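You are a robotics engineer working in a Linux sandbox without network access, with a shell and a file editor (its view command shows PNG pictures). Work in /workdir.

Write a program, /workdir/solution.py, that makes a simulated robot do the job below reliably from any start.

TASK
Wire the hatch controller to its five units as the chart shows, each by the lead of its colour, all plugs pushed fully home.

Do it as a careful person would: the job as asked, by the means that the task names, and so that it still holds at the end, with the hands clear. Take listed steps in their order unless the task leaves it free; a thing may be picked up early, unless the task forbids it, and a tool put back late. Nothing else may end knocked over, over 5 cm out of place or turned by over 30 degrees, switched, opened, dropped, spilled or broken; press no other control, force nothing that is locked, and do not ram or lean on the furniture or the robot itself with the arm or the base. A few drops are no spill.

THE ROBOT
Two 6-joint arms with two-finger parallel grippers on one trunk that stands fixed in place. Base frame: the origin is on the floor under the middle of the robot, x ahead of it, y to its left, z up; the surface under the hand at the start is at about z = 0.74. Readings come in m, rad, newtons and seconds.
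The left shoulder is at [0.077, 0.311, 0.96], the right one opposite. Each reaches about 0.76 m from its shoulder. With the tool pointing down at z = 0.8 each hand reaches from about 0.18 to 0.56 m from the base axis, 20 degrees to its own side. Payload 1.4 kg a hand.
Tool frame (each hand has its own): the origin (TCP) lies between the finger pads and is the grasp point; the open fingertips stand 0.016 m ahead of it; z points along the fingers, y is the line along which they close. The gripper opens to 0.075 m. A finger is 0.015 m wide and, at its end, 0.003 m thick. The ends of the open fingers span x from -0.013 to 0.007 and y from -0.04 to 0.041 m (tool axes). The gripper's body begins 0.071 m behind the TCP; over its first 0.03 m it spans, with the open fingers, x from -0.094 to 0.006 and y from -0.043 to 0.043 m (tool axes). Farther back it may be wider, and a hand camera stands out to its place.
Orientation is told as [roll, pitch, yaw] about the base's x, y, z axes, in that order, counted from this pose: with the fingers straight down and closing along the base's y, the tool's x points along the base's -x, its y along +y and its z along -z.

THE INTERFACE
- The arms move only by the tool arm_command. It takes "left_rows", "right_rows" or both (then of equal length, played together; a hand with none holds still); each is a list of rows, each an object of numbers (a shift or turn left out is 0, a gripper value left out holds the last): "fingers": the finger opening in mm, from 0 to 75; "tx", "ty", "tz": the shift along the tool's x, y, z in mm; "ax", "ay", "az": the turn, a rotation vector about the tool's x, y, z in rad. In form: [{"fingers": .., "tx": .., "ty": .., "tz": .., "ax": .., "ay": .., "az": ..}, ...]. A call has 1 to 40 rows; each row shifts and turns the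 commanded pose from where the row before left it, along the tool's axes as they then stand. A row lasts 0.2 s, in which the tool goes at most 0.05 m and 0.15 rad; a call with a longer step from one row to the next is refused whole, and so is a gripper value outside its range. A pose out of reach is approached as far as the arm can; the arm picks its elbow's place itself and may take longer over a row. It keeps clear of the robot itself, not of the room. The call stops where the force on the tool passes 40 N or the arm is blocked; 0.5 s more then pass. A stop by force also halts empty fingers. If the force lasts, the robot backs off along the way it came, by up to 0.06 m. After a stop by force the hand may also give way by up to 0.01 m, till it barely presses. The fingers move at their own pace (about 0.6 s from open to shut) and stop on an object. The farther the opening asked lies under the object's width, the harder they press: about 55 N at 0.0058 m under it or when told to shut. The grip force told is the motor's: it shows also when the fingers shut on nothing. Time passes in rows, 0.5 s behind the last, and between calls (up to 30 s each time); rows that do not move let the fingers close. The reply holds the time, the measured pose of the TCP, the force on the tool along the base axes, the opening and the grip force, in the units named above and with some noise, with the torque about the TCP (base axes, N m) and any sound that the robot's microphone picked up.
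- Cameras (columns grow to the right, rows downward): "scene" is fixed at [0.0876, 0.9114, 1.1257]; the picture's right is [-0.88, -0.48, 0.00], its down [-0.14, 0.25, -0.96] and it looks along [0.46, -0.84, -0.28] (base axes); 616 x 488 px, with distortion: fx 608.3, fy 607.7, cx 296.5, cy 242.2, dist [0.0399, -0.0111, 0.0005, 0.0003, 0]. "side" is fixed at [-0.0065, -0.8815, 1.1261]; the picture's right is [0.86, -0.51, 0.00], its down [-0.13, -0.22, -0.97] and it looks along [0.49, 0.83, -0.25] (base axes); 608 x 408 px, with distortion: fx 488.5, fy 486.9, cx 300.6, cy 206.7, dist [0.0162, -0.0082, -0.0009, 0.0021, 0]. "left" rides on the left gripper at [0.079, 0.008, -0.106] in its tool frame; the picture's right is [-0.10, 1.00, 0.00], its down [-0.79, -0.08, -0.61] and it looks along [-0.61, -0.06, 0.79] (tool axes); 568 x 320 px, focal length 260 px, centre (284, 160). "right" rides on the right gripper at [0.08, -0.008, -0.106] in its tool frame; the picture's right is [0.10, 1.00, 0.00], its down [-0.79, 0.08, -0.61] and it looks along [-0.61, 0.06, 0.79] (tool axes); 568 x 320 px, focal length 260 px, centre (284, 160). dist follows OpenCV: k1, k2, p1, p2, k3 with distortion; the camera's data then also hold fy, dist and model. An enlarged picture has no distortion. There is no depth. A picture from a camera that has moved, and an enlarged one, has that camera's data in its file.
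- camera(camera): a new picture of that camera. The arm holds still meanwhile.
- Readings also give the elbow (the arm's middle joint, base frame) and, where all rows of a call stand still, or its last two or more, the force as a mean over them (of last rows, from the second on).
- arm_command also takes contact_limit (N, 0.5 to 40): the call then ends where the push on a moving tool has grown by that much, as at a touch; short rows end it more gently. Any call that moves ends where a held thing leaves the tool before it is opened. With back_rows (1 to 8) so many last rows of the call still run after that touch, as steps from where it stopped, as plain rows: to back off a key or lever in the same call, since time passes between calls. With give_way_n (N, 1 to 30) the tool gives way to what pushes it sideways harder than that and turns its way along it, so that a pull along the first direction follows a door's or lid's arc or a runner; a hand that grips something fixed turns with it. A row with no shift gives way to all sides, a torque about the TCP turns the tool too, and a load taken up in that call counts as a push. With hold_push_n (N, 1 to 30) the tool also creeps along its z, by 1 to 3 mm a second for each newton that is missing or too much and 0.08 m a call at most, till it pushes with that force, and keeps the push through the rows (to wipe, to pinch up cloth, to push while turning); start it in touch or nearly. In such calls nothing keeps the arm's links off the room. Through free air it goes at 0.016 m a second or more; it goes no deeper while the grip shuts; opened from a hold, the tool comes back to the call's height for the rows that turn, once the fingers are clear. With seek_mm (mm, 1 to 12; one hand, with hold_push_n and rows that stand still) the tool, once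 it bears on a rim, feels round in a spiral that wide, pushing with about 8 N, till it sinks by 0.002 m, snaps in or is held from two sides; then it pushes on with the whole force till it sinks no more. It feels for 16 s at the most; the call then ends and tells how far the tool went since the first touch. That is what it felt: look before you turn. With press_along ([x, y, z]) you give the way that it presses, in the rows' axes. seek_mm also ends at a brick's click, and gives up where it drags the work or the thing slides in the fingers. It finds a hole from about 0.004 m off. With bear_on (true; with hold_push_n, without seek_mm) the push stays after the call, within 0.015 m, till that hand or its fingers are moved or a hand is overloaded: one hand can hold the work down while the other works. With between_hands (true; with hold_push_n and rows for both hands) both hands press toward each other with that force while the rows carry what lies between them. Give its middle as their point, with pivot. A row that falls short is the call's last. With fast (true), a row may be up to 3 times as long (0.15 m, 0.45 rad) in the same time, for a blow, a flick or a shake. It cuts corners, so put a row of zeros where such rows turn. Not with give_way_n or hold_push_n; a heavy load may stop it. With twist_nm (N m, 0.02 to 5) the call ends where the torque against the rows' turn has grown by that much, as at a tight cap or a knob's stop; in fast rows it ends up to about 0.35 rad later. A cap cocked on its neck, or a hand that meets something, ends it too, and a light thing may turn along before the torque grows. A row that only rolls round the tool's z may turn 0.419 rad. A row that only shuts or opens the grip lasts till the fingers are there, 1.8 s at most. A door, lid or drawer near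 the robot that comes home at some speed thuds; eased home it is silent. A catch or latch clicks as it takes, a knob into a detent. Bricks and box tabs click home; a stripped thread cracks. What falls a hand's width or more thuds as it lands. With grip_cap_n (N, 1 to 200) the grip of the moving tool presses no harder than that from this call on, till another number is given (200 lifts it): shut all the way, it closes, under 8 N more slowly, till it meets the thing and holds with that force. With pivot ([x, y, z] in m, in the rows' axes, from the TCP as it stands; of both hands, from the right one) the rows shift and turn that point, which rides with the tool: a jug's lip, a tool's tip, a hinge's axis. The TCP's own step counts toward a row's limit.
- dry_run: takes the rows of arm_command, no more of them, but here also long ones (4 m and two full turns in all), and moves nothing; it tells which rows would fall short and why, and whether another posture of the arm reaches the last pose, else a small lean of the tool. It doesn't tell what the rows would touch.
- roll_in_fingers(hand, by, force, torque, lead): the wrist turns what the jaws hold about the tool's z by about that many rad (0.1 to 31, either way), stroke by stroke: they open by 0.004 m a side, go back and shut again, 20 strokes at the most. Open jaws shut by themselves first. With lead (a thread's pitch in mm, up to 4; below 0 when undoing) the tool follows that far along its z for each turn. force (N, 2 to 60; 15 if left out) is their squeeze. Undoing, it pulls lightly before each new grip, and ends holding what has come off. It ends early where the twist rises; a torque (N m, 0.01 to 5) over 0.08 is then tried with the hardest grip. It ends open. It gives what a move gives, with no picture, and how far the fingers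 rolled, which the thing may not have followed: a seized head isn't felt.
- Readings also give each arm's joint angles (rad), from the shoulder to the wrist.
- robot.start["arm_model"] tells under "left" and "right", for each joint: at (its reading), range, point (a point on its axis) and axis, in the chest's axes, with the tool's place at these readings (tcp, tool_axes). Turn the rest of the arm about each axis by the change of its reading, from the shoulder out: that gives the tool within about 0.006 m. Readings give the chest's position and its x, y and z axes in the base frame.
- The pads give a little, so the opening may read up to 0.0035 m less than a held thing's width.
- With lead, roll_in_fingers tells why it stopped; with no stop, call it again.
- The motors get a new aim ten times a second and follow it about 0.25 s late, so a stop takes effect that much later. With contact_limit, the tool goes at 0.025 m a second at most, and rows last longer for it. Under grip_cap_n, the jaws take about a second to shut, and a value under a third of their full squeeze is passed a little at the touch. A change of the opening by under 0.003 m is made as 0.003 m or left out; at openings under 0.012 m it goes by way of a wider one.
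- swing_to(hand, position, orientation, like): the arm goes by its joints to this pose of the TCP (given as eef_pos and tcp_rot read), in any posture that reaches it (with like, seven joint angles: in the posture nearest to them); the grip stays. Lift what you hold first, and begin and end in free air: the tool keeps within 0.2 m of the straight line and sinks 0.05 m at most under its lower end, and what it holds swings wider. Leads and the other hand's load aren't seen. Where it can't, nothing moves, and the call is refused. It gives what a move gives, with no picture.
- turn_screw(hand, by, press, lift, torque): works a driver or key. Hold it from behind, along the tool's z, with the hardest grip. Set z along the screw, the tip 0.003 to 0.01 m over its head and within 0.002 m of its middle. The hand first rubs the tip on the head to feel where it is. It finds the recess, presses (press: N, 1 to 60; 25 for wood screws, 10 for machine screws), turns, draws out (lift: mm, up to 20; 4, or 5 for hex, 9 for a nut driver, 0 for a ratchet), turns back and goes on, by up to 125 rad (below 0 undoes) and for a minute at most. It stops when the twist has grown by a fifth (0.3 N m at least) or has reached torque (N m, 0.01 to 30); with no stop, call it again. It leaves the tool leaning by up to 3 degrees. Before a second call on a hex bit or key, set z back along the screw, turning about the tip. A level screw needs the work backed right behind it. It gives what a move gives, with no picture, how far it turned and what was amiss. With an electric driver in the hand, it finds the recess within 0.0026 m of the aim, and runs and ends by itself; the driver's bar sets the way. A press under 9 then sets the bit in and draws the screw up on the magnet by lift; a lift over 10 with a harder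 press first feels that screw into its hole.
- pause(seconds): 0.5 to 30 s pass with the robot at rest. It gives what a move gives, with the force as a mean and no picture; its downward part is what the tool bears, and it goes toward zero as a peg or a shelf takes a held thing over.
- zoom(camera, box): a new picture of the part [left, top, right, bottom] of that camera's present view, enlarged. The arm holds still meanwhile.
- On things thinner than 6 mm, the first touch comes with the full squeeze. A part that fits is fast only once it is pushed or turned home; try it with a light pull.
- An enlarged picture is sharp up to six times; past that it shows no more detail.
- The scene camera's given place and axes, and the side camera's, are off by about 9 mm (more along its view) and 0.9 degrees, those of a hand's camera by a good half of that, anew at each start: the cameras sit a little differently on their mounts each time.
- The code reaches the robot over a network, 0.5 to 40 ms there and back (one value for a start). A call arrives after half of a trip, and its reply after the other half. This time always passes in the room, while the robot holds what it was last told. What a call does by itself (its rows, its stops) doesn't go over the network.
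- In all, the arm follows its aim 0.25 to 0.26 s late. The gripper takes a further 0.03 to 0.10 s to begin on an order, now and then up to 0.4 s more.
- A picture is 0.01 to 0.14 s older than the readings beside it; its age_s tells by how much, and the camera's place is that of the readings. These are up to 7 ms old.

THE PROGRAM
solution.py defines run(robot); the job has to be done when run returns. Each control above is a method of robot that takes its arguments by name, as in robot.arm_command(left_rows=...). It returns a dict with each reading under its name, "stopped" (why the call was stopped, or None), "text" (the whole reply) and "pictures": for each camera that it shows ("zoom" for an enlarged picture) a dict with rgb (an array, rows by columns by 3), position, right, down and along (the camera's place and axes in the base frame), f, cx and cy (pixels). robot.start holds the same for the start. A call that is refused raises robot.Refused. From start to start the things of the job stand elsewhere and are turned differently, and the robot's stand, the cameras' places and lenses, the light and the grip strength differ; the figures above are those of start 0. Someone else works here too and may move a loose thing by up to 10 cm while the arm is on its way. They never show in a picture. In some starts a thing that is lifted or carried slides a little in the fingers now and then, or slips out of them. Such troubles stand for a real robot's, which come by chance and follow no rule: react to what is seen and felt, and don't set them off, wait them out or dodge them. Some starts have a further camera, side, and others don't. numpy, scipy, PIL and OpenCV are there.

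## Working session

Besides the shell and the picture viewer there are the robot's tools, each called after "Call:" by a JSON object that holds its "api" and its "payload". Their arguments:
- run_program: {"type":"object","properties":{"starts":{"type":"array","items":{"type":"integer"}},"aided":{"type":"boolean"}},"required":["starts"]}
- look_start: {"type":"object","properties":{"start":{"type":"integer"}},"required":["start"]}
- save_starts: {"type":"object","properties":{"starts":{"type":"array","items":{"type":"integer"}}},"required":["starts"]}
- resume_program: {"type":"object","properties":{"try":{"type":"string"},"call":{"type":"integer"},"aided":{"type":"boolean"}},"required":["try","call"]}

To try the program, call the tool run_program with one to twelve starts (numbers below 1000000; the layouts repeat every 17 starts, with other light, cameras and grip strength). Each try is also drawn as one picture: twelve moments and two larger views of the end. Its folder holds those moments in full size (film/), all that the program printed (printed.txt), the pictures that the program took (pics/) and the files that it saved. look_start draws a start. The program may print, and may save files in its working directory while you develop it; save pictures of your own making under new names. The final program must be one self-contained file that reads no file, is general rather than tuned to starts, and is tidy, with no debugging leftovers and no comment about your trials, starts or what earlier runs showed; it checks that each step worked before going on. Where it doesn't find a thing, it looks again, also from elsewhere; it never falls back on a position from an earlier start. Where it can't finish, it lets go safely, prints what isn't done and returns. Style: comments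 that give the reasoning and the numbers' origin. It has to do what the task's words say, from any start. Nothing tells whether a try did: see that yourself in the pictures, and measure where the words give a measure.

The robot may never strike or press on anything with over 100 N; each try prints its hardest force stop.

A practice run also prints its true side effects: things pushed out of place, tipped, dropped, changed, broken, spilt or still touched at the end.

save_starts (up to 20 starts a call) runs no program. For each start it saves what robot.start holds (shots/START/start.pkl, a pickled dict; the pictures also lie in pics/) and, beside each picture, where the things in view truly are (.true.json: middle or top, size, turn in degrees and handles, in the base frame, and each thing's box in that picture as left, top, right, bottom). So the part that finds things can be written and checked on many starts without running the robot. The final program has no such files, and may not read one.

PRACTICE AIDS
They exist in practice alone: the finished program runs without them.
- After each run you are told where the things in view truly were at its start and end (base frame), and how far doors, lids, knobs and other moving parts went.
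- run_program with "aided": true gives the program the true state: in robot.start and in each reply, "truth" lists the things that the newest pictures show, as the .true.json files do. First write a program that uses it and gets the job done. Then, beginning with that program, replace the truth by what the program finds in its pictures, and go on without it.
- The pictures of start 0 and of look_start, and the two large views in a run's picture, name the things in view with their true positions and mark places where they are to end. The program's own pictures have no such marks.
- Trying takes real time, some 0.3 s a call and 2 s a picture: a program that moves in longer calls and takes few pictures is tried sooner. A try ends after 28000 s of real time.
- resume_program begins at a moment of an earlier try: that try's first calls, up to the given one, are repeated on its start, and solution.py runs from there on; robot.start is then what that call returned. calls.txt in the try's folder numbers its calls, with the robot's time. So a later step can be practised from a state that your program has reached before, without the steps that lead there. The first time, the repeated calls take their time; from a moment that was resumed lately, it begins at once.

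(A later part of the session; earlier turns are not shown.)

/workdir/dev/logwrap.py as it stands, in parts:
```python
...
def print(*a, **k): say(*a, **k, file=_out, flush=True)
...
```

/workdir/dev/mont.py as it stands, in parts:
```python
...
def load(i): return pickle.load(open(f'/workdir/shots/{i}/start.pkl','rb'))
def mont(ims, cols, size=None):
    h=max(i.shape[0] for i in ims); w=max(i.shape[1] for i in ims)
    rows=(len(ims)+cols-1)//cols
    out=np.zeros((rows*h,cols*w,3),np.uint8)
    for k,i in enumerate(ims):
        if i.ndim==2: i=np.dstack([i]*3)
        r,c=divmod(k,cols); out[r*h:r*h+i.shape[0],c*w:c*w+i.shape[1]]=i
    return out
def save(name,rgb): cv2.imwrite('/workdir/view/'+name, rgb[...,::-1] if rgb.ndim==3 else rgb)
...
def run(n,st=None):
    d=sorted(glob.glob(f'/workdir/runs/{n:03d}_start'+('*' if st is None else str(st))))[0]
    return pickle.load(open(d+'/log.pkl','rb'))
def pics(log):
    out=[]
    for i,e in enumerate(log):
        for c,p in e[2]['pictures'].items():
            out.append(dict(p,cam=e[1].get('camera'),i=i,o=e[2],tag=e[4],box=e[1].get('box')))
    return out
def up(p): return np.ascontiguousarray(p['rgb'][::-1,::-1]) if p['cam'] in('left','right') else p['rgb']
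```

```bash
cd /workdir && cat parts/40_plugs.py
```

```text
# ---------------------------------------------------------------- plugs
# A plug's frame: the origin in the middle of the grip's front face, x along the nose, z up.

class Plug:
    """The shape of a lead's two plugs. Sizes are given in mm, as measured in close-ups."""

    def __init__(self, colour, section, nose_section, nose):
        grip, edge, boot = 28.0, 1.5, 10.0   # the grip's length and edge radius, the boot's length
        self.colour, self.round = colour, len(section) == 1
        self.width, self.height = section[0] * MM, section[-1] * MM
        self.nose, self.grip, self.boot = nose * MM, grip * MM, boot * MM
        self.middle = np.array([-self.grip / 2, 0, 0])
        angles = (np.arange(32) + 0.5) * 2 * np.pi / 32
        circle = np.c_[np.cos(angles), np.sin(angles)]
        rings = []
        for bend in np.linspace(0, np.pi / 2, 4):
            across, back = edge * np.cos(bend), edge * (1 - np.sin(bend))
            if self.round:   # a sharp front edge and a rounded rear one
                ring = circle * (section[0] / 2 - edge + across)
                rings += [(0, ring), (back - grip, ring)]
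            else:
                ring = np.sign(circle) * (np.array(section) / 2 - edge) + circle * across
                rings += [(-back, ring), (back - grip, ring)]
        cone = [(-grip, circle * 7.7 / 2), (-grip - boot, circle * 5.6 / 2)]
        pin = [(x, (circle if self.round else np.sign(circle)) * nose_section / 2) for x in (0, nose)]
        self.parts = [np.vstack([np.c_[np.full(32, x), ring] for x, ring in part]) * MM
                      for part in (rings, cone, pin)]


PLUGS = {p.colour: p for p in (
    Plug("white", (13,), (5.5,), 10), Plug("red", (13,), (5.5,), 10), Plug("green", (12,), (3.5,), 14),
    Plug("blue", (17, 10), (12, 4.5), 9), Plug("yellow", (17, 14), (11.8, 7.8), 13))}


def tint(rgb, colour):
    """How much of a lead's colour pixels hold. It is 0 for grey, except for the white lead."""
    r, g, b = np.moveaxis(rgb, -1, 0)
    if colour == "red":
        return r - 1.35 * g + 0.35 * b - np.maximum(b - g, 0)
    if colour == "green":
        return g - np.maximum(r, b)
    if colour == "blue":
        return b - np.maximum(r, g)
    if colour == "yellow":
        return np.minimum(r, g) - b
    return np.minimum(np.minimum(r, g), b)


def purity(rgb, colour):
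    """0 for grey to 1 for a coloured lead, in light or shade. 15 keeps the grain of dark parts out."""
    return np.clip(tint(rgb, colour) / (rgb.max(axis=-1) + 15) / 0.3 - 0.33, 0, 1)


class View:
    """A shot with its camera's pose, freed of its colour cast, and what is hidden in it."""

    def __init__(self, shot, camera, hidden):
        self.shot, self.camera, self.hidden = shot, camera, hidden
        cast = np.median((shot.rgb[::4, ::4] + 1.0) / (shot.grey[::4, ::4, None] + 1), axis=(0, 1))
        self.rgb = blur((shot.rgb / np.clip(cast, 0.85, 1.15)).astype(np.float32), 0.7)

    def pixels(self, points):
        return self.shot.pixels(carry(inverse(self.camera), points))

    def scale(self, point):
        """Pixels per mm at a point."""
        return self.shot.f * MM / np.maximum(carry(inverse(self.camera), point)[..., 2], 0.03)

    def clear(self, pixels):
        columns, rows = np.moveaxis(np.clip(np.round(pixels), 0, self.shot.size - 1).astype(int), -1, 0)
        return self.shot.shows(pixels) & (self.hidden[rows, columns] == 0)

    def at_height(self, pixels, height):
        """Where the rays through pixels come down to a height; far off for rays that don't."""
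        rays = self.shot.rays(pixels) @ self.camera[:3, :3].T
        return self.camera[:3, 3] + rays * ((height - self.camera[2, 3]) / np.minimum(rays[..., 2:], -0.02))


def outline(plug, place, view):
    """Points (plug frame) 0.7 mm apart on the outline of grip and boot, with normals in the picture."""
    scale = view.scale(place[:3, 3])
    projected = [view.pixels(carry(place, part)).astype(np.float32) for part in plug.parts]
    loops = [cv2.convexHull(p, returnPoints=False).ravel() for p in projected]
    loops = [np.r_[loop, loop[0]] for loop in loops]
    sides = [np.diff(p[loop], axis=0) for p, loop in zip(projected, loops)]
    outward = [s[:, ::-1] * (1, -1) / (norm(s)[:, None] + 1e-9) for s in sides]
    nose_in_front = carry(inverse(place), view.camera[:3, 3])[0] > 0
    points, normals = [], []
    for i in (0, 1):
        run = np.r_[0, np.cumsum(norm(sides[i]) + 1e-9)]
        at = np.linspace(0, run[-1], int(min(run[-1] / (0.7 * scale), 300)), endpoint=False)
        on = np.column_stack([np.interp(at, run, plug.parts[i][loops[i], k]) for k in range(3)])
        pixels = view.pixels(carry(place, on))
        keep = on[:, 0] > -plug.grip - plug.boot + 0.3 * MM   # the cable goes on from the boot's end
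        for k in [1 - i, 2][:1 + nose_in_front]:
            beyond = np.einsum("ijk,jk->ij", pixels[:, None] - projected[k][loops[k][:-1]], outward[k])
            keep &= beyond.max(axis=1) > 0.5 * scale
        points.append(on[keep])
        normals.append(outward[i][np.searchsorted(run, at, side="right") - 1][keep])
    return np.vstack(points), np.vstack(normals)


def find_edges(plug, place, view, reach):
    """Where the plug's colour ends, within reach mm of its expected outline.

    Gives outline points, their normals, the pixels found, and how many points were in view.
    """
    scale = view.scale(place[:3, 3])
    points, normals = outline(plug, place, view)
    pixels = view.pixels(carry(place, points))
    shown = view.clear(pixels) & view.clear(pixels + 3 * normals)
    points, normals, pixels = points[shown], normals[shown], pixels[shown]
    if not len(points):
        return points, normals, pixels, 0
    half = int(reach * scale) + 4
    steps = np.arange(-half, half + 1.0)
    colours = sample(view.rgb, pixels[:, None] + steps[:, None] * normals[:, None])
    level = tint(colours, plug.colour)
    fall, border = -np.gradient(level, axis=1), np.zeros(level.shape, bool)
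    if plug.colour == "white":   # its shaded side is no lighter than the table, only than its shadow
        border[:, 3:-3] = level[:, 1:-5] > 1.12 * level[:, 6:]
    else:
        inside = purity(colours, plug.colour) > 0.5
        border[:, 3:-3] = inside[:, 1:-5] & ~inside[:, 6:]
    merit = fall * border / (1 + (steps / half) ** 2)
    rows, best = np.arange(len(points)), np.clip(merit.argmax(axis=1), 1, 2 * half - 1)
    shift = peak_shift(fall[rows, best - 1], fall[rows, best], fall[rows, best + 1])
    found = merit[rows, best] > 1.0
    edges = pixels + (steps[best] + np.clip(shift, -1, 1))[:, None] * normals
    return points[found], normals[found], edges[found], len(points)


def fit_plug(plug, guess, views, doubt, reaches=(3, 2, 1, 0.6)):
    """Fit the plug's outline to its edges in the views.

    doubt holds the guess's standard deviations along and about the plug's own axes.
    Gives the pose, the share of the outline in view that agrees with it, and that part's count.
    """
    place, agree, shown = guess, 0, 0
    for reach in reaches:
        edges = [(view, *find_edges(plug, place, view, reach)) for view in views]
        shown = sum(e[4] for e in edges)
        for _ in range(3):
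            off = inverse(guess) @ place
            normal = np.diag(np.asarray(doubt) ** -2.0)
            slope, agree = normal @ np.r_[off[:3, 3], turn_vector(off[:3, :3])], 0
            for view, points, normals, found, _ in edges:
                if not len(points):
                    continue
                scale, relative = view.scale(place[:3, 3]), inverse(view.camera) @ place
                seen = carry(relative, points)
                miss = np.sum((view.shot.pixels(seen) - found) * normals, axis=1)
                by_seen = np.c_[normals, -np.sum(normals * seen[:, :2], axis=1) / seen[:, 2]]
                by_point = by_seen * view.shot.f / seen[:, 2:] @ relative[:3, :3]
                jac = np.c_[by_point, np.cross(points, by_point)]
                sigma = np.hypot(0.6, 0.12 * scale)
                weight = sigma ** -2 / (1 + (miss / max(sigma, 0.25 * reach * scale)) ** 2) ** 2
                normal += jac.T @ (jac * weight[:, None])
                slope += jac.T @ (miss * weight)
                agree += int(np.sum(np.abs(miss) < 2 * sigma))
            step = -np.linalg.solve(normal, slope)
            place = place @ pose(step[:3], turn(step[3:]))
    return place, agree / max(shown, 1), agree


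def lighter_than_table(view, scale):
    """The pixels that stand out from the median over 60 mm, with about scale pixels per mm."""
    shrink = max(1, int(2 * scale))
    small = view.shot.grey[::shrink, ::shrink].astype(np.uint8)
    small[view.hidden[::shrink, ::shrink] > 0] = np.percentile(small, 60)
    small = cv2.medianBlur(small, 2 * int(30 * scale / shrink) + 1)
    return tint(view.rgb, "white") > 1.12 * cv2.resize(small, tuple(view.shot.size.tolist()))


def thick_spots(view, plug, table):
    """Places on the table where the lead's colour is wider than a cable: maybe its plugs."""
    height = table + plug.height / 2
    scale = view.scale(view.at_height(np.stack(np.meshgrid(*map(np.arange, view.shot.size)), -1), height))
    if plug.colour == "white":   # a third of its width is lost in the shade
        mask, least = lighter_than_table(view, np.clip(np.median(scale), 0.5, 10)), 3.4
    else:                        # cables are at most 6 mm thick, grips at least 10 mm
        mask, least = purity(view.rgb, plug.colour) > 0.5, 4.2
    radius = cv2.distanceTransform((mask & (view.hidden == 0)).astype(np.uint8), cv2.DIST_L2, 0) / scale
    cores = ((radius > least) & (scale > 0.4)).astype(np.uint8)
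    count, labels, _, middles = cv2.connectedComponentsWithStats(cores)
    spots = []
    for label in range(1, count):
        core = labels == label
        if radius[core].max() < 18 and 8 < np.sum(scale[core] ** -2) < 1500:
            spots.append(view.at_height(middles[label], height))
    return spots


def match_plug(view, plug, spot):
    """The level poses near a spot whose outlines lie best on edges that fall outward, best first."""
    scale = view.scale(spot)   # the search works at one sample per mm
    if plug.colour == "white":
        signal = 2.5 * np.log(tint(view.rgb, "white") + 10)
    else:
        signal = purity(view.rgb, plug.colour)
    half, slack = 45, 12
    middle = view.pixels(spot)
    places = middle + np.stack(np.meshgrid(*[np.arange(-half - slack, half + slack + 1)] * 2), -1) * scale
    patch = blur(sample(blur(signal, 0.5 * scale), places), 0.7)
    fall = -np.stack(np.gradient(patch)[::-1], axis=-1) * view.clear(places)[..., None]
    fall = (fall / (norm(fall)[..., None] + 0.08)).astype(np.float32)
    matches = []
    for yaw in np.arange(0, 360, 10) * DEG:
        place = level_pose(spot, yaw) @ pose(-plug.middle)
        points, normals = outline(plug, place, view)
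        cells = np.round(half + (view.pixels(carry(place, points)) - middle) / scale)
        columns, rows = np.clip(cells, 0, 2 * half).astype(int).T
        pattern = np.zeros((2 * half + 1, 2 * half + 1, 2), np.float32)
        np.add.at(pattern, (rows, columns), normals / len(points))
        score = cv2.matchTemplate(fall, pattern, cv2.TM_CCORR)
        row, col = np.unravel_index(score.argmax(), score.shape)
        found = view.at_height(middle + (np.array([col, row]) - slack) * scale, spot[2])
        matches.append((float(score[row, col]), pose(found - spot) @ place))
    peaks = [m for i, m in enumerate(matches) if m[0] >= max(matches[i - 1][0], matches[i - 35][0])]
    return sorted(peaks, key=lambda m: -m[0])
```

```bash
cd /workdir && cat parts/50_arm.py
```

```text
# ---------------------------------------------------------------- moving an arm

# A joint rests this far (rad) short of its aim, held by friction; measured by slow reversals.
FRICTION = np.array([4.5, 12, 11, 9, 7, 7]) * 1e-3
# The joints that gravity doesn't load have backlash: the link trails the motor's reading by this.
BACKLASH = np.array([0.14, 0, 0, 0, 0.06, 0]) * DEG
STIFFNESS = np.array([80.0, 80, 80, 10, 10, 10])   # N m per rad
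# Longest step of a row (m). FAST leaves room under the limit of 0.05 for taking up the friction.
LONGEST, FAST, STEADY, SLOW = 0.046, 0.035, 0.02, 0.005
TURN_LEVER = 0.33   # m of step that count as 1 rad of turn: the ratio of a row's two limits
MOST_ROWS = 40


def tool_pose(position, yaw, tilt):
    """The tool with its fingers swung by tilt from straight down toward the heading yaw."""
    return pose(position, turn(yaw * UP) @ turn((0, -tilt, 0)) @ FINGERS_DOWN)


def distance(start, goal):
    step = inverse(start) @ goal
    return max(norm(step[:3, 3]), TURN_LEVER * norm(turn_vector(step[:3, :3])))


def line(start, goal, step):
    """Poses, one a row, on the straight way to goal; it starts and ends softly."""
    shift, twist = goal[:3, 3] - start[:3, 3], turn_vector(goal[:3, :3] @ start[:3, :3].T)
    pace = np.ones(max(int(distance(start, goal) / step + 2.6), 3))
    pace[[0, -2, -1]] = 0.6, 0.6, 0.2
    return [pose(start[:3, 3] + t * shift, turn(t * twist) @ start[:3, :3])
            for t in np.cumsum(pace) / pace.sum()]


class Arm:
    """One arm. Poses are true ones; q holds the joints' readings and aim their last command."""

    def __init__(self, robot, calibration, side):
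        self.robot, self.cal, self.side = robot, calibration, side
        self.chain = calibration.chains[side]
        self.frame = Shot(robot.start["pictures"][side])
        self.lag = np.zeros(6)    # where the links stand in their backlash
        self.play = np.zeros(6)   # what the last look at the panel found beyond that
        self.sag = np.zeros(6)    # the middle of the friction band, learnt as the arm moves
        self.read(robot.start)
        self.aim = self.q.copy()

    def read(self, reply):
        # The pose is told with more digits than the joint angles, so it refines them.
        axes = Rotation.from_euler("xyz", reply[self.side + "_tcp_rot"]).as_matrix() @ FINGERS_DOWN
        rounded = np.array(reply[self.side + "_joint angles"])[Chain.JOINTS]
        self.q = self.chain.solve(pose(reply[self.side + "_eef_pos"], axes), rounded)[0]
        self.opening = reply[self.side + "_gripper_width"]
        self.force = np.array(reply[self.side + "_wrist_force"])

    @property
    def angles(self):
        return self.q + self.lag + self.play + self.cal.joint_errors(self.side, self.q)

    @property
    def tool(self):
        return self.chain.forward(self.angles)

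    @property
    def camera(self):
        return self.tool @ self.cal.mount(self.side)

    def room(self, angles):
        """How far (rad) the nearest joint's reading is from the end of its range."""
        q = angles - self.cal.arm_values(self.side)[:6]
        return min((q - self.chain.low).min(), (self.chain.high - q).min())

    def plan(self, goals, step):
        """True joint angles, row by row, through the goals; None if one is out of reach."""
        path, start = [self.angles], self.tool
        least = min(self.room(self.angles) - 0.01, 0.06)
        for goal in goals:
            for tool in line(start, goal, step):
                angles, miss = self.chain.solve(tool, path[-1])
                if miss > MM or np.abs(angles - path[-1]).max() > 0.5 or self.room(angles) < least:
                    return None
                path.append(angles)
            start = goal

    def aims_along(self, path):
        """Aims that lead each joint by its friction, on the side to which it is going."""
        lead, band, aims = self.aim - self.sag - self.q - self.lag, FRICTION + BACKLASH, []
        for before, angles in zip(path, path[1:]):
            lead = np.clip(lead + 3 * (angles - before), np.minimum(lead, -band), np.maximum(lead, band))
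            lead = np.where(np.abs(angles - before) > 0.005, np.clip(lead, -band, band), lead)
            aims.append(angles - self.cal.joint_errors(self.side, angles) - self.play + self.sag + lead)
        return aims

    def within_rows(self, aims):
        """The aims, with more put between those that lie farther apart than a row can go."""
        spaced = []
        for before, after in zip([self.aim, *aims], aims):
            count = int(distance(self.chain.forward(before), self.chain.forward(after)) / LONGEST) + 1
            spaced += list(np.linspace(before, after, count + 1)[1:])
        return spaced

    def send(self, aims, fingers=None, **options):
        """Rows count from the last commanded pose, so any aims can be told as rows."""
        aims = self.within_rows(aims)
        for first in range(0, len(aims), MOST_ROWS):
            part = np.array([self.aim, *aims[first:first + MOST_ROWS]])
            tools, rows = [self.chain.forward(aim) for aim in part], []
            for before, after in zip(tools, tools[1:]):
                step = inverse(before) @ after
                values = np.r_[step[:3, 3] / MM, turn_vector(step[:3, :3])].tolist()
                rows.append(dict(zip(("tx", "ty", "tz", "ax", "ay", "az"), values)))
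            if fingers is not None:
                rows[0]["fingers"] = fingers / MM
            reply = self.robot.arm_command(**{self.side + "_rows": rows}, **options)
            started = self.q
            self.read(reply)
            # Replay the motors' way through friction and backlash, to know where the links now are.
            motor = started
            for aim in part - self.sag:
                moved = np.clip(motor, aim - FRICTION, aim + FRICTION)
                far = np.abs(moved - self.q) > 2 * FRICTION
                moved = np.where(far, moved, motor)
                self.lag, motor = np.clip(self.lag - (moved - motor), -BACKLASH, BACKLASH), moved
            self.lag = np.clip(self.lag - (self.q - motor), -BACKLASH, BACKLASH)
            self.aim = self.q.copy() if reply["stopped"] else part[-1]
            if reply["stopped"]:
                break
        return reply

    def move(self, *goals, step=FAST, fingers=None):
        """Go through the goals on straight lines; tells whether that went unhindered."""
        path = self.plan(goals, step)
        if path is None or self.send(self.aims_along(path), fingers)["stopped"]:
            return False
        last = path[-1] - path[-4]
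        off = self.aim - self.q - np.sign(last) * FRICTION - self.sag
        self.sag += np.where(np.abs(last) > FRICTION, 0.4 * np.clip(off, -FRICTION, FRICTION), 0)
        return True

    def resume(self):
        tool = self.chain.forward(self.q)
        turned = Rotation.from_matrix(tool[:3, :3] @ FINGERS_DOWN).as_euler("xyz")
        self.aim = self.q.copy()
        reply = self.robot.swing_to(hand=self.side, position=tool[:3, 3].tolist(), orientation=turned.tolist())
        self.read(reply)
        return reply

    def strained(self, goal, point, force):
        """The aim at which the joints hold the tool at goal while it pushes with a force at a point."""
        angles = self.chain.solve(goal, self.angles)[0]
        _, pivots, axes = self.chain.links(angles)
        return angles - self.angles + self.q + self.sag + np.cross(axes, point - pivots) @ force / STIFFNESS

    def look(self, whole=True):
        look = Look(self.side, self.q + self.lag, self.opening)
        look.play = self.play.copy()
        if whole:
            look.shots.append(Shot(self.robot.camera(camera=self.side)["pictures"][self.side]))
        return look

    def enlarge(self, look, point, times):
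        """Add a picture of the surroundings of a point to a look."""
        size = self.frame.size / times
        middle = self.frame.pixels(carry(inverse(self.camera), point))
        corner = np.clip(middle - size / 2, 0, self.frame.size - size)
        reply = self.robot.zoom(camera=self.side, box=np.r_[corner, corner + size].tolist())
        look.shots.append(Shot(reply["pictures"]["zoom"]))
        return look.shots[-1]

    def set_fingers(self, opening):
        self.send([self.aim], opening)

    def view(self, look, shot):
        return View(shot, self.cal.camera(look), gripper_mask(shot, self.cal.mount(self.side), look.opening))

    def measure_fingertips(self):
        """Tie the camera to the fingers. It needs a plain ground behind them; tells whether it held."""
        mount, points, rays = self.cal.mount(self.side), [], []
        for opening in (60 * MM, 16 * MM):
            self.set_fingers(opening)
            for way in (-1, 1):
                points.append(FINGERTIP * (1, way, 1) + (0, way * self.opening / 2, 0))
                shot = self.enlarge(self.look(False), carry(self.tool, points[-1] - (5 * MM, 0, 5 * MM)), 5)
                rays.append(find_fingertip(shot, mount, points[-1]))
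                if rays[-1] is None:
                    return False
        # Four rays fix the camera's three shifts with room to spare, so a false tip shows as a misfit.
        found = np.array(points), np.array(rays), np.full(4, 0.2 * MM / norm(mount[:3, 3]))
        miss, by_point = ray_residuals(mount, *found, 1e3)
        jac = by_point.reshape(-1, 3)
        if np.abs(miss - jac @ np.linalg.lstsq(jac, miss, rcond=None)[0]).max() > 3:
            return False
        self.cal.fingertips[self.side] = found
        self.cal.fit((30, 5, 2))
        return True
```

```bash
cd /workdir && cat dev/exp_common.py dev/exp3.py dev/logwrap.py dev/build.sh dev/mont.py
```

```text
def sight(a, near=None, reach=3.0, zooms=1):
    k = a.look(); cal = a.cal
    seen = [n for n in SOCKETS if a.frame.shows(a.frame.pixels(carry(inverse(a.camera), cal.socket(n)[:3, 3])), 10)]
    if seen and zooms:
        p = a.tool[:3, 3] if near is None else near
        n = min(seen, key=lambda n: norm(cal.socket(n)[:3, 3] - p)); a.enlarge(k, cal.socket(n)[:3, 3], 2.2)
    n = cal.add(k, reach); a.play = k.play.copy()
    return k
def survey(r, cal, arms):
    for a, sg in zip(arms, (1, -1)):
        known = False; r.tag = 'tips'
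        for x, y, yaw in [(0.30, 0.42, 20), (0.27, 0.36, 0), (0.33, 0.48, 40)]:
            a.move(tool_pose((x, sg * y, 0.85), sg * yaw * DEG, 0), fingers=0.06)
            ok = a.measure_fingertips(); print('tips', ok, end='; ')
            if ok: break
        for i, (x, y, z, yaw, tilt) in enumerate([(0.33, 0.13, 0.92, -8, 35), (0.36, 0.24, 0.85, -25, 20), (0.35, 0.2, 0.86, 15, 45), (0.37, -0.06, 0.86, 0, 30), (0.34, 0.25, 1.0, 0, 8)]):
            r.tag = 'survey'
            a.move(tool_pose((x, sg * y, z), sg * yaw * DEG, tilt * DEG), fingers=[0.02, 0.02, 0.06, 0.02, 0.02][i])
            k = a.look(); v = a.frame.pixels(carry(inverse(cal.camera(k)), [cal.values[24], a.tool[1, 3], 0.776]))[1]
            for u in (142, 426): a.enlarge(k, carry(a.camera, a.frame.rays(np.array([u, v]))), 2)
            n = cal.add(k, 6) and cal.add(k) if known else cal.add_first(k)
            known = known or n > 0; print(a.side, n, end='; ')
        a.move(park(sg), fingers=0.075)
    print('panel', cal.values[24:27] / MM, cal.values[27] / DEG)
def park(sg): return tool_pose((0.38, sg * 0.38, 0.87), -sg * 68 * DEG, 40 * DEG)
def truths(r):
    P = {}
    for o in [r.start] + [e[2] for e in r.log]:
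        for t in o.get('truth', []):
            if t['name'].endswith('plug'): P[tuple(t['centre'])] = (t['name'].split()[0], np.array(t['centre']), (t['yaw'] + 90) * DEG)
    return list(P.values())
TIP = np.array([6.0, 0, 17.0]) * MM
def grasp_pose(plug, place, tilt=33 * DEG, clear=0.5 * MM):
    T = tool_pose(carry(place, plug.middle) - UP * (plug.height / 2 - clear), heading(place), tilt)
    return T @ pose(-TIP)
def six(T): return np.r_[T[:3, 3] / MM, turn_vector(T[:3, :3]) / DEG]
def spy(r, other, point, tag):
    t = r.tag; r.tag = ('spy', tag)
    other.enlarge(other.look(False), point, 6); r.tag = t
def locate(r, a, plug, rough, T0=None):
    k = sight(a); r.tag = 'locate'; v = a.view(k, a.enlarge(k, rough, 3.5))
    sp = thick_spots(v, plug, a.cal.table)
    if T0 is None: T0 = match_plug(v, plug, min(sp, key=lambda s: norm(s - rough)))[0][1]
    T, sup, cnt = fit_plug(plug, T0, [v], [.02, .02, .002, .02, .02, .2])
    print('  loc', six(T), round(sup, 2), cnt, 'dz', round((T[2, 3] - plug.height / 2 - a.cal.table) / MM, 2), len(k.marks))
    r.extra.append(('locate', plug.colour, len(r.log) - 1, v.camera, T, a.tool, a.opening))
    return T
def in_hand(r, a, plug, held, k=None):
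    k = k or a.look(False); r.tag = 'held'; sh = a.enlarge(k, carry(a.tool @ held, plug.middle), 4.5)
    v = View(sh, a.camera, np.zeros(sh.grey.shape, np.uint8))
    T, sup, cnt = fit_plug(plug, a.tool @ held, [v], [.0015, .0005, .0008, .01, .06, .02])
    r.extra.append(('held', plug.colour, len(r.log) - 1, v.camera, T, a.tool, a.opening, held))
    new = inverse(a.tool) @ T; print('  held', six(inverse(held) @ new), round(sup, 2), cnt)
    return new
def pick(r, a, other, plug, rough, yaw):
    place = level_pose(rough, yaw) @ pose(-plug.middle)
    assert a.move(raised(a.tool, max(0.85 - a.tool[2, 3], 0)), raised(grasp_pose(plug, place), 0.11), raised(grasp_pose(plug, place), 0.05), fingers=plug.width + 0.012)
    place = locate(r, a, plug, rough)
    a.move(raised(grasp_pose(plug, place), 0.025), step=STEADY)
    place = locate(r, a, plug, carry(place, plug.middle), place)
    G = grasp_pose(plug, place); a.move(G, step=SLOW)
    print('  at grasp', (a.tool[:3, 3] - G[:3, 3]) / MM, a.force)
    spy(r, other, place[:3, 3], 'down')
    a.set_fingers(0); held = inverse(a.tool) @ place; print('  width', a.opening / MM, r.log[-1][2][a.side + '_grasp_force'])
    held[1, 3] = 0
    h1 = in_hand(r, a, plug, held)
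    a.move(pose((-0.01, 0, 0.03)) @ a.tool, step=STEADY)
    h2 = in_hand(r, a, plug, held); spy(r, other, (a.tool @ h2)[:3, 3], 'lifted')
    return held, h2
def state(a, held, name): return six(inverse(a.cal.socket(name)) @ a.tool @ held)
def before(a, plug, held, name, gap):
    """tool pose with the nose tip gap before the socket"""
    return a.cal.socket(name) @ pose((-plug.nose - gap, 0, 0)) @ inverse(held)
def align(r, a, other, plug, held0, held, name):
    assert a.move(before(a, plug, held, name, 0.03), step=STEADY)
    for gap in (0.012, 0.004):
        a.move(before(a, plug, held, name, gap), step=SLOW); p = state(a, held, name)
        r.tag = 'align'; k = sight(a, a.cal.socket(name)[:3, 3]); held = in_hand(r, a, plug, held0, k)
        print('  align', p, '->', state(a, held, name), len(k.marks))
    spy(r, other, a.cal.socket(name)[:3, 3], 'aligned')
    return held
def now(r): return [e[2]['time_s'] for e in r.log if 'time_s' in e[2]][-1]
def push(r, a, plug, held, name, F, x, **opt):
    S = a.cal.socket(name); G = S @ pose((x, 0, 0)) @ inverse(held); t = now(r)
    o = a.send([a.strained(G, S[:3, 3], S[:3, 0] * F)], **opt); print('  push', F, state(a, held, name), a.force, np.round((a.aim - a.q) * 1e3), round(o['time_s'] - t, 1), notes(o))
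    return o
def seen(r, a, held, name):
    play = a.play; k = sight(a, a.cal.socket(name)[:3, 3], 6); s = state(a, held, name); a.cal.looks.remove(k); a.cal.fit(); a.play = play; return s
def run(robot):
    r = Log(robot); rng = np.random.default_rng(int(r.start['left_eef_pos'][2] * 1e4))
    try:
        cal = Calibration(r.start); arms = [Arm(r, cal, s) for s in SIDES]
        survey(r, cal, arms); P = truths(r)
        for n, (i, col, name) in enumerate([(1, 'blue', 'READER'), (0, 'white', 'LAMP')]):
            a, other, plug = arms[i], arms[1 - i], PLUGS[col]
            if n == 1: assert other.move(raised(other.tool, 0.05), park(-1), fingers=0.075)
            c, p, y = max([v for v in P if v[0] == col], key=lambda v: v[1][1] * (-1 if n == 0 else 1)); print(col, name, p, round(y / DEG))
            held0, held = pick(r, a, other, plug, p, y)
            held = align(r, a, other, plug, held0, held, name); r.tag = 'push'
            for t in range(12):
                off = np.r_[0, rng.uniform(-1.5, 1.5, 2)] * MM * 0
                a.move(pose(off) @ before(a, plug, held, name, 0.012), step=SLOW)
                a.move(pose(off) @ before(a, plug, held, name, 0.003), step=SLOW); sag = a.sag.copy(); s0 = seen(r, a, held, name)
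                a.move(pose(off) @ before(a, plug, held, name, -0.005), step=SLOW); s1 = seen(r, a, held, name); a.sag = sag
                S = cal.socket(name); a.send([a.strained(a.tool, S[:3, 3], S[:3, 0] * 5)]); s2 = seen(r, a, held, name)
                print('  try', off[1:] / MM, s0[:3], s1[:3], s2[:3])
                if s2[0] * MM + plug.nose > (0.0007 if n == 0 else 0.0012): break
                a.send([a.strained(a.tool, S[:3, 3], S[:3, 0] * 0)])
            for F in (14, 18, 22, 26, 30):
                x = state(a, held, name)[0] * MM; t = now(r)
                prof = [(x * (1 - u), 5 + (F - 5) * u) for u in np.linspace(0, 1, 7)[1:]] + [(0, F)] * 3 + [(0, F * u) for u in np.linspace(1, 0, 7)[1:]]
                o = a.send([a.strained(S @ pose((x, 0, 0)) @ inverse(held), S[:3, 3], S[:3, 0] * f) for x, f in prof])
                print('  push', F, state(a, held, name), seen(r, a, held, name), a.force, round(o['time_s'] - t, 1), notes(o))
                if o['stopped'] or 'heard' in o['text']: break
            spy(r, other, cal.socket(name)[:3, 3], 'pushed')
            for b in arms * bool(o['stopped']):
                t = now(r); q = b.q
                try: o = b.resume(); print('  resume', round(o['time_s'] - t, 1), (b.q - q) * 1e3, b.force, notes(o))
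                except r.Refused as e: print('  refused', e)
            a.send([a.q + a.sag]); a.set_fingers(plug.width + 0.012); print('  open', state(a, held, name), a.force)
            G = pose((-0.002, 0, 0.04)) @ a.tool; a.move(G, step=STEADY); print('  off', (a.tool[:3, 3] - G[:3, 3]) / MM)
            k = sight(a); r.tag = 'after'; v = a.view(k, a.enlarge(k, carry(cal.socket(name), plug.middle), 4)); r.extra.append(('after', col, len(r.log) - 1, a.camera, cal.socket(name), a.tool, a.opening))
            T, sup, cnt = fit_plug(plug, cal.socket(name), [v], [.005, .0003, .0002, .01, .01, .01]); print('  after', six(inverse(cal.socket(name)) @ T), round(sup, 2))
            spy(r, other, cal.socket(name)[:3, 3], 'after')
        r.extra.append(('cal', cal.values.copy()))
    except Exception: print(_tb.format_exc()[-600:]); say('EXC')
    finally: r.dump()


import pickle as _pickle, time as _time, traceback as _tb
np.set_printoptions(precision=2, suppress=True, linewidth=200)
class Log:
    def __init__(s, r): s.r = r; s.log = []; s.start = r.start; s.Refused = r.Refused; s.tag = ''; s.extra = []
    def __getattr__(s, n):
        f = getattr(s.r, n)
        def g(**k):
            t = _time.time(); o = f(**k)
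            d = {a: b for a, b in o.items() if a != 'pictures'}
            d['pictures'] = {c: dict(p) for c, p in o.get('pictures', {}).items()}
            s.log.append((n, k, d, _time.time() - t, s.tag)); return o
        return g
    def dump(s):
        _pickle.dump((s.start, s.log), open('log.pkl', 'wb')); _pickle.dump(s.extra, open('extra.pkl', 'wb'))
_out = open('out.txt', 'w'); say = print
def print(*a, **k): say(*a, **k, file=_out, flush=True)
def notes(o): return [t for t in o['text'].split('\n') if not t.startswith(('left_', 'right_', 'chest', 'time_s', 'head pan', 'left joints', 'right joints'))]
#!/bin/bash
# build.sh [main.py]: lib for offline use; with a main, a logging solution.py
cd /workdir; cat parts/*.py > dev/lib.py
if [ -n "$1" ]; then (cat parts/*.py; cat dev/logwrap.py; cat $1) > solution.py; fi
import pickle, numpy as np, cv2, json, glob
def load(i): return pickle.load(open(f'/workdir/shots/{i}/start.pkl','rb'))
def mont(ims, cols, size=None):
    h=max(i.shape[0] for i in ims); w=max(i.shape[1] for i in ims)
    rows=(len(ims)+cols-1)//cols
    out=np.zeros((rows*h,cols*w,3),np.uint8)
    for k,i in enumerate(ims):
        if i.ndim==2: i=np.dstack([i]*3)
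        r,c=divmod(k,cols); out[r*h:r*h+i.shape[0],c*w:c*w+i.shape[1]]=i
    return out
def save(name,rgb): cv2.imwrite('/workdir/view/'+name, rgb[...,::-1] if rgb.ndim==3 else rgb)
if __name__=='__main__':
    for a,rng in enumerate([range(0,6),range(6,12),range(12,17)]):
        save(f'scene{a}.png',mont([load(i)['pictures']['scene']['rgb'] for i in rng],3))
    for i in range(17):
        s=load(i)
        print(i,list(s['pictures']), s['pictures']['scene']['position'],s['pictures']['scene']['rgb'].shape, s['left_eef_pos'], s['pictures']['left']['f'], s['pictures']['left']['rgb'].shape, s['chest position'])
        seen={}
        for f in glob.glob(f'/workdir/shots/{i}/pics/*.true.json'):
            for t in json.load(open(f))['things']:
                seen[(t['name'],tuple(t['centre']))]=t
        for k in sorted(seen):
            t=seen[k]
            if 'lead' not in k[0]: print('   ',k,t.get('size'),t.get('yaw'),t.get('tilt'))
def run(n,st=None):
    d=sorted(glob.glob(f'/workdir/runs/{n:03d}_start'+('*' if st is None else str(st))))[0]
    return pickle.load(open(d+'/log.pkl','rb'))
def pics(log):
    out=[]
    for i,e in enumerate(log):
        for c,p in e[2]['pictures'].items():
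            out.append(dict(p,cam=e[1].get('camera'),i=i,o=e[2],tag=e[4],box=e[1].get('box')))
    return out
def up(p): return np.ascontiguousarray(p['rgb'][::-1,::-1]) if p['cam'] in('left','right') else p['rgb']
```

```bash
cd /workdir && python -c "
import sys; sys.path.insert(0,'dev')
from mont import *
import numpy as np
for i in range(17):
    seen={}
    for f in glob.glob(f'/workdir/shots/{i}/pics/*.true.json'):
        for t in json.load(open(f))['things']:
            seen[(t['name'],tuple(t['centre']))]=t
    print(i, ' | '.join('%s %.2f,%.2f,%d'%(k[0][0],k[1][0],k[1][1],(seen[k].get('yaw')+90+180)%360-180) for k in sorted(seen) if 'plug' in k[0]), [ (k[1]) for k in seen if 'chart' in k[0]])
"; ls runs shots view | head -100
```

```text
0 b 0.40,0.04,6 | b 0.41,-0.02,3 | g 0.37,-0.20,15 | g 0.39,-0.26,15 | r 0.62,-0.30,-151 | r 0.65,-0.36,-151 | w 0.38,0.25,15 | w 0.40,0.20,16 | y 0.63,0.38,174 | y 0.63,0.44,174 []
1 b 0.39,0.14,-4 | b 0.39,0.20,-4 | g 0.32,-0.11,-4 | g 0.33,-0.05,-4 | r 0.59,-0.29,-165 | r 0.60,-0.35,-165 | w 0.41,0.38,-4 | w 0.41,0.44,-4 | y 0.64,0.46,-174 | y 0.64,0.40,-174 []
2 b 0.35,-0.11,-3 | b 0.35,-0.05,-3 | g 0.24,-0.21,15 | g 0.26,-0.27,14 | r 0.62,-0.46,167 | r 0.63,-0.40,167 | w 0.38,0.18,-23 | w 0.40,0.23,-23 | y 0.44,0.39,-151 | y 0.47,0.33,-151 []
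3 b 0.40,0.00,-7 | b 0.40,0.06,-7 | g 0.36,-0.15,28 | g 0.39,-0.21,28 | r 0.40,-0.50,144 | r 0.44,-0.45,144 | w 0.34,0.16,-34 | w 0.38,0.21,-34 | y 0.52,0.36,173 | y 0.52,0.42,173 []
4 b 0.40,-0.07,-25 | b 0.42,-0.02,-25 | g 0.35,-0.19,1 | g 0.35,-0.25,1 | r 0.55,-0.38,-148 | r 0.58,-0.42,-148 | w 0.31,0.20,-23 | w 0.33,0.26,-24 | y 0.62,0.39,-143 | y 0.66,0.34,-143 [(0.709, 0.049, 0.873)]
5 b 0.40,0.12,-5 | b 0.40,0.07,-1 | g 0.38,-0.25,8 | g 0.39,-0.31,8 | r 0.60,-0.44,142 | r 0.63,-0.40,142 | w 0.37,0.29,21 | w 0.39,0.24,21 | y 0.39,0.43,-146 | y 0.43,0.39,-146 [(0.662, -0.035, 0.873)]
6 b 0.40,-0.04,30 | b 0.43,-0.09,30 | g 0.38,-0.16,21 | g 0.40,-0.21,21 | r 0.60,-0.46,166 | r 0.61,-0.40,166 | w 0.40,0.24,-7 | w 0.41,0.30,-7 | y 0.62,0.47,-168 | y 0.64,0.41,-168 []
7 b 0.35,-0.05,-21 | b 0.37,0.01,-21 | g 0.40,-0.13,9 | g 0.41,-0.19,9 | r 0.60,-0.45,150 | r 0.63,-0.40,150 | w 0.38,0.26,-6 | w 0.39,0.32,-6 | y 0.66,0.29,175 | y 0.66,0.35,175 [(0.664, 0.028, 0.873)]
8 b 0.34,-0.00,-3 | b 0.34,0.06,-3 | g 0.33,-0.22,-3 | g 0.33,-0.16,-3 | r 0.62,-0.32,-162 | r 0.64,-0.38,-162 | w 0.38,0.19,17 | w 0.39,0.13,17 | y 0.41,0.44,145 | y 0.44,0.49,145 [(0.642, 0.082, 0.873)]
9 b 0.37,0.02,-32 | b 0.40,0.07,-32 | g 0.41,-0.16,2 | g 0.41,-0.22,2 | r 0.53,-0.38,166 | r 0.55,-0.33,166 | w 0.36,0.28,-25 | w 0.39,0.33,-25 | y 0.63,0.45,-179 | y 0.64,0.39,-179 [(0.651, 0.095, 0.873)]
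10 b 0.38,-0.07,-27 | b 0.40,-0.01,-27 | g 0.37,-0.24,-12 | g 0.38,-0.18,-12 | r 0.57,-0.21,-168 | r 0.59,-0.27,-169 | w 0.37,0.30,-30 | w 0.40,0.35,-30 | y 0.51,0.48,-175 | y 0.52,0.42,-175 []
11 b 0.39,-0.08,-9 | b 0.40,-0.02,-7 | g 0.25,-0.15,4 | g 0.25,-0.21,4 | r 0.45,-0.40,-171 | r 0.46,-0.46,-171 | w 0.41,0.13,-3 | w 0.41,0.19,0 | y 0.61,0.29,159 | y 0.63,0.35,159 [(0.672, -0.093, 0.873)]
12 b 0.45,0.04,-13 | b 0.46,0.09,-13 | g 0.44,-0.21,-19 | g 0.46,-0.16,-19 | r 0.54,-0.38,157 | r 0.57,-0.32,157 | w 0.40,0.36,24 | w 0.42,0.30,24 | y 0.61,0.42,162 | y 0.63,0.48,162 [(0.71, 0.0, 0.873)]
13 b 0.44,0.10,20 | b 0.46,0.05,20 | g 0.35,-0.20,19 | g 0.37,-0.26,19 | r 0.58,-0.46,169 | r 0.59,-0.41,169 | w 0.38,0.20,-23 | w 0.40,0.25,-23 | y 0.59,0.42,-153 | y 0.62,0.36,-153 []
14 b 0.41,0.13,33 | b 0.45,0.06,21 | g 0.44,-0.15,-19 | g 0.47,-0.09,-18 | r 0.60,-0.42,-153 | r 0.62,-0.47,-153 | w 0.42,0.28,5 | w 0.42,0.22,5 | y 0.54,0.50,-180 | y 0.54,0.44,-180 []
15 b 0.36,-0.19,-13 | b 0.38,-0.13,-13 | g 0.34,-0.33,37 | g 0.37,-0.38,37 | r 0.43,-0.57,155 | r 0.46,-0.51,155 | w 0.33,0.08,-32 | w 0.36,0.14,-32 | y 0.58,0.25,160 | y 0.60,0.30,160 [(0.662, -0.133, 0.873)]
16 b 0.41,0.08,37 | b 0.44,0.03,37 | g 0.39,-0.20,-25 | g 0.41,-0.14,-25 | r 0.54,-0.40,-158 | r 0.57,-0.46,-158 | w 0.41,0.29,31 | w 0.44,0.24,31 | y 0.50,0.44,-156 | y 0.52,0.39,-156 [(0.712, -0.026, 0.873)]
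runs:
002_start0
003_start0
003_start12
003_start15
003_start2
003_start5
003_start8
004_start0
004_start12
004_start13
004_start16
005_start10
005_start11
005_start3
005_start8
006_start0
006_start11
006_start3
006_start8
007_start0
007_start11
007_start3
008_start0
008_start11
009_start0
009_start11
010_start0
010_start11

shots:
0
1
10
11
12
13
14
15
16
2
3
4
5
6
7
8
9

view:
a.png
b.png
scene0.png
scene1.png
scene2.png
```

View /workdir/start0/pics/000_scene.png

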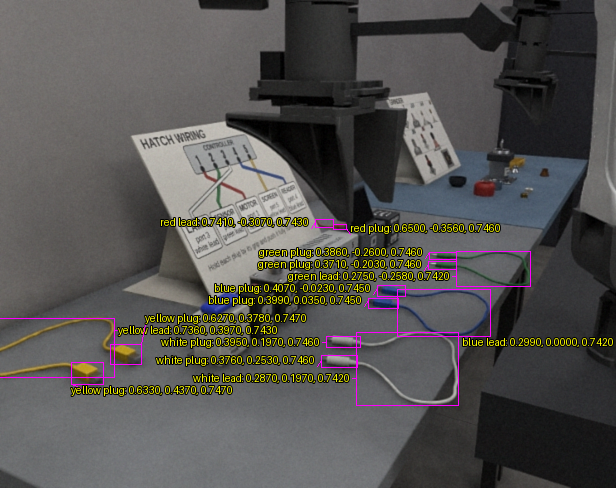

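```bash
cd /workdir && python -c "
import sys; sys.path.insert(0,'dev')
from mont import *
ims=[]
for n,s in [(10,0),(10,11),(7,3)]:
    st,log=run(n,s)
    P=[p for p in pics(log) if p['tag']=='survey' and p['box'] is None]
    ims+=[up(P[4]),up(P[9])]
    ims+=[up(P[0]),up(P[5])]
save('a.png',mont(ims,2))
"; cat dev/t_shape.py dev/t_find.py dev/t_cal.py
```

```text
import sys; sys.path.insert(0,'/workdir/dev')
from t_cal import *
from scipy.optimize import least_squares
def draw(view,plug,T,im=None,flip=True):
    im=(view.shot.rgb*1.3).clip(0,255).astype(np.uint8) if im is None else im
    cs,_=cv2.findContours(view.hidden,cv2.RETR_LIST,cv2.CHAIN_APPROX_SIMPLE); cv2.drawContours(im,cs,-1,(150,0,150),1)
    p,n,e,_=find_edges(plug,T,view,0.6)
    for u in view.pixels(carry(T,outline(plug,T,view)[0])): cv2.circle(im,tuple(int(a) for a in np.round(u*16)),12,(0,255,255),-1,shift=4)
    for u in e: cv2.circle(im,tuple(int(a) for a in np.round(u*16)),12,(255,0,255),-1,shift=4)
    u=view.pixels(carry(T,[plug.nose,0,0])); cv2.circle(im,tuple(int(a) for a in u),2,(255,255,0),-1)
    return im[::-1,::-1] if flip else im
if __name__=='__main__':
  D={}; ims=[]
  for n in [3,8,10,11]:
    s,l=run(5,n); ex=pickle.load(open(f'runs/005_start{n}/extra.pkl','rb')); cal=Calibration(s); cal.values=ex[-1]
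    for e in ex:
        if isinstance(e,tuple):
            i,(_,c,p,y),cam,table=e; sh=Shot(l[i][2]['pictures']['zoom']); side=l[i][1]['camera']; pl=PLUGS[c]
            v=View(sh,cam,gripper_mask(sh,cal.mount(side),0.05))
            T0=level_pose([p[0],p[1],table+pl.height/2],y)@pose([(pl.nose+pl.grip+pl.boot)/2-pl.nose,0,0])
            T,sup,cnt=fit_plug(pl,T0,[v],[.02,.02,.002,.01,.01,.2],(8,6,4,3,2,1,0.6)); d=inverse(T0)@T
            print(n,c,d[:3,3]*1e3,turn_vector(d[:3,:3])/DEG,round(sup,2),cnt)
            if sup>0.3: D.setdefault(c,[]).append([v,T])
  for c,L in D.items():
    pl=PLUGS[c]; x=np.array([28,1.2,10,7.5,5.5,pl.height/MM])
    mk=lambda x:Plug(c,(pl.width/MM,) if pl.round else (pl.width/MM,x[5]),pl.nose/MM,x[0],x[1],x[2:5])
    for it in range(4):
        E=[find_edges(mk(x),T,v,[2,1,.6,.6][it]) for v,T in L]
        def res(z):
            p=mk(z[:6]); o=[0.05*(z[:6]-x)]
            for j,((v,T),(pts,nr,ed,_)) in enumerate(zip(L,E)):
                a=z[6+4*j:][:4]; T=T@pose(a[:3]*MM,turn(UP*a[3]*DEG)); sc=v.scale(T[:3,3]); isb=pts[:,0]<-x[0]*MM-1e-5
                h=[(v.pixels(carry(T,q))@nr.T).max(0) for q in p.parts]; o.append((np.where(isb,h[1],h[0])-(ed*nr).sum(1))/sc)
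            return np.concatenate(o)
        f=least_squares(res,np.r_[x,np.zeros(4*len(L))],loss='cauchy',f_scale=0.15,diff_step=None); x=f.x[:6]
        for j,e in enumerate(L): a=f.x[6+4*j:][:4]; e[1]=e[1]@pose(a[:3]*MM,turn(UP*a[3]*DEG))
    print(c,x,'mad',np.median(abs(f.fun)).round(3)); ims+=[draw(v,mk(x),T) for v,T in L[1:2]]
  save('a.png',mont(ims,3))
import sys; sys.path.insert(0,'/workdir/dev')
from t_shape import *
ims=[]
for n in [3,8,10,11]:
    s,l=run(5,n); ex=pickle.load(open(f'runs/005_start{n}/extra.pkl','rb')); cal=Calibration(s); cal.values=ex[-1]
    for e in ex:
        if isinstance(e,tuple):
            i,(_,c,p,y),cam,table=e; sh=Shot(l[i][2]['pictures']['zoom']); side=l[i][1]['camera']; pl=PLUGS[c]
            v=View(sh,cam,gripper_mask(sh,cal.mount(side),0.05)); t=time.time()
            sp=thick_spots(v,pl,table)
            if not sp: print(n,c,'none'); ims.append(sh.rgb[::-1,::-1]); continue
            m=match_plug(v,pl,min(sp,key=lambda a:norm(a-p))); T0=m[0][1]
            T,sup,cnt=fit_plug(pl,T0,[v],[.02,.02,.002,.02,.02,.2],(3,2,1,0.6)); d=inverse(T0)@T
            if c in('white','yellow') or sup<.8: print(n,c,len(sp),[round(a[0],2) for a in m[:2]],'dyaw',round(wrap(heading(T)-y)/DEG),d[:3,3]*1e3,turn_vector(d[:3,:3])/DEG,round(sup,2),cnt,round(time.time()-t,2))
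            if sup<0.75: ims.append(draw(v,pl,T))
save('a.png',cv2.resize(mont(ims[:12],4),None,fx=.7,fy=.7,interpolation=cv2.INTER_AREA))
import sys,time; sys.path.insert(0,'/workdir/dev')
from sfm import stations; from mont import *; import lib; from lib import *; from kin import rpy2R
from mont import run
np.set_printoptions(precision=2,suppress=True,linewidth=220)
def looks(s,l,cal):
    out=[]
    for st in stations(s,l):
        c=st['cam']; o=st['o']; q=np.array(o[c+'_joint angles'])[Chain.JOINTS]
        q,_=cal.chains[c].solve(pose(o[c+'_eef_pos'],rpy2R(o[c+'_tcp_rot'])),q)
        k=Look(c,q,o[c+'_gripper_width']); k.shots=[Shot(p) for p in st['pics']]; k.truth=st['truth']; k.tag=st['tag']; k.o=o; out.append(k)
    return out
if __name__=='__main__':
  allc=[]
  for rn,n in [(3,0),(3,2),(3,5),(3,8),(3,12),(3,15),(4,0),(4,12),(4,13),(4,16)]:
    s,l=run(rn,n); cal=Calibration(s); L=looks(s,l,cal)[:60]; known=set(); ns=[]; t=time.time()
    for k in L:
        if k.side in known: m=cal.add(k,5); m=cal.add(k)
        else:
            m=cal.add_first(k)
            if m: known.add(k.side)
        ns.append(m); k.shots=[]
    ms=np.concatenate([list(cal.misses(k).values()) for k in cal.looks if k.marks])
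    print(rn,n,ns,'t',round(time.time()-t,1),'miss med',np.median(ms).round(2),'panel',cal.values[24:27]*1e3,(cal.values[27]/DEG).round(2),'play sd',np.std([k.play for k in cal.looks if k.marks],0)/DEG)
    for c in SIDES: v=cal.arm_values(c); print('   ',v[:6]/DEG,v[6:9]*1e3,v[9:]/DEG)
    if rn==4: allc.append((cal,L))
  pickle.dump(allc,open('/workdir/dev/cals.pkl','wb'))
```

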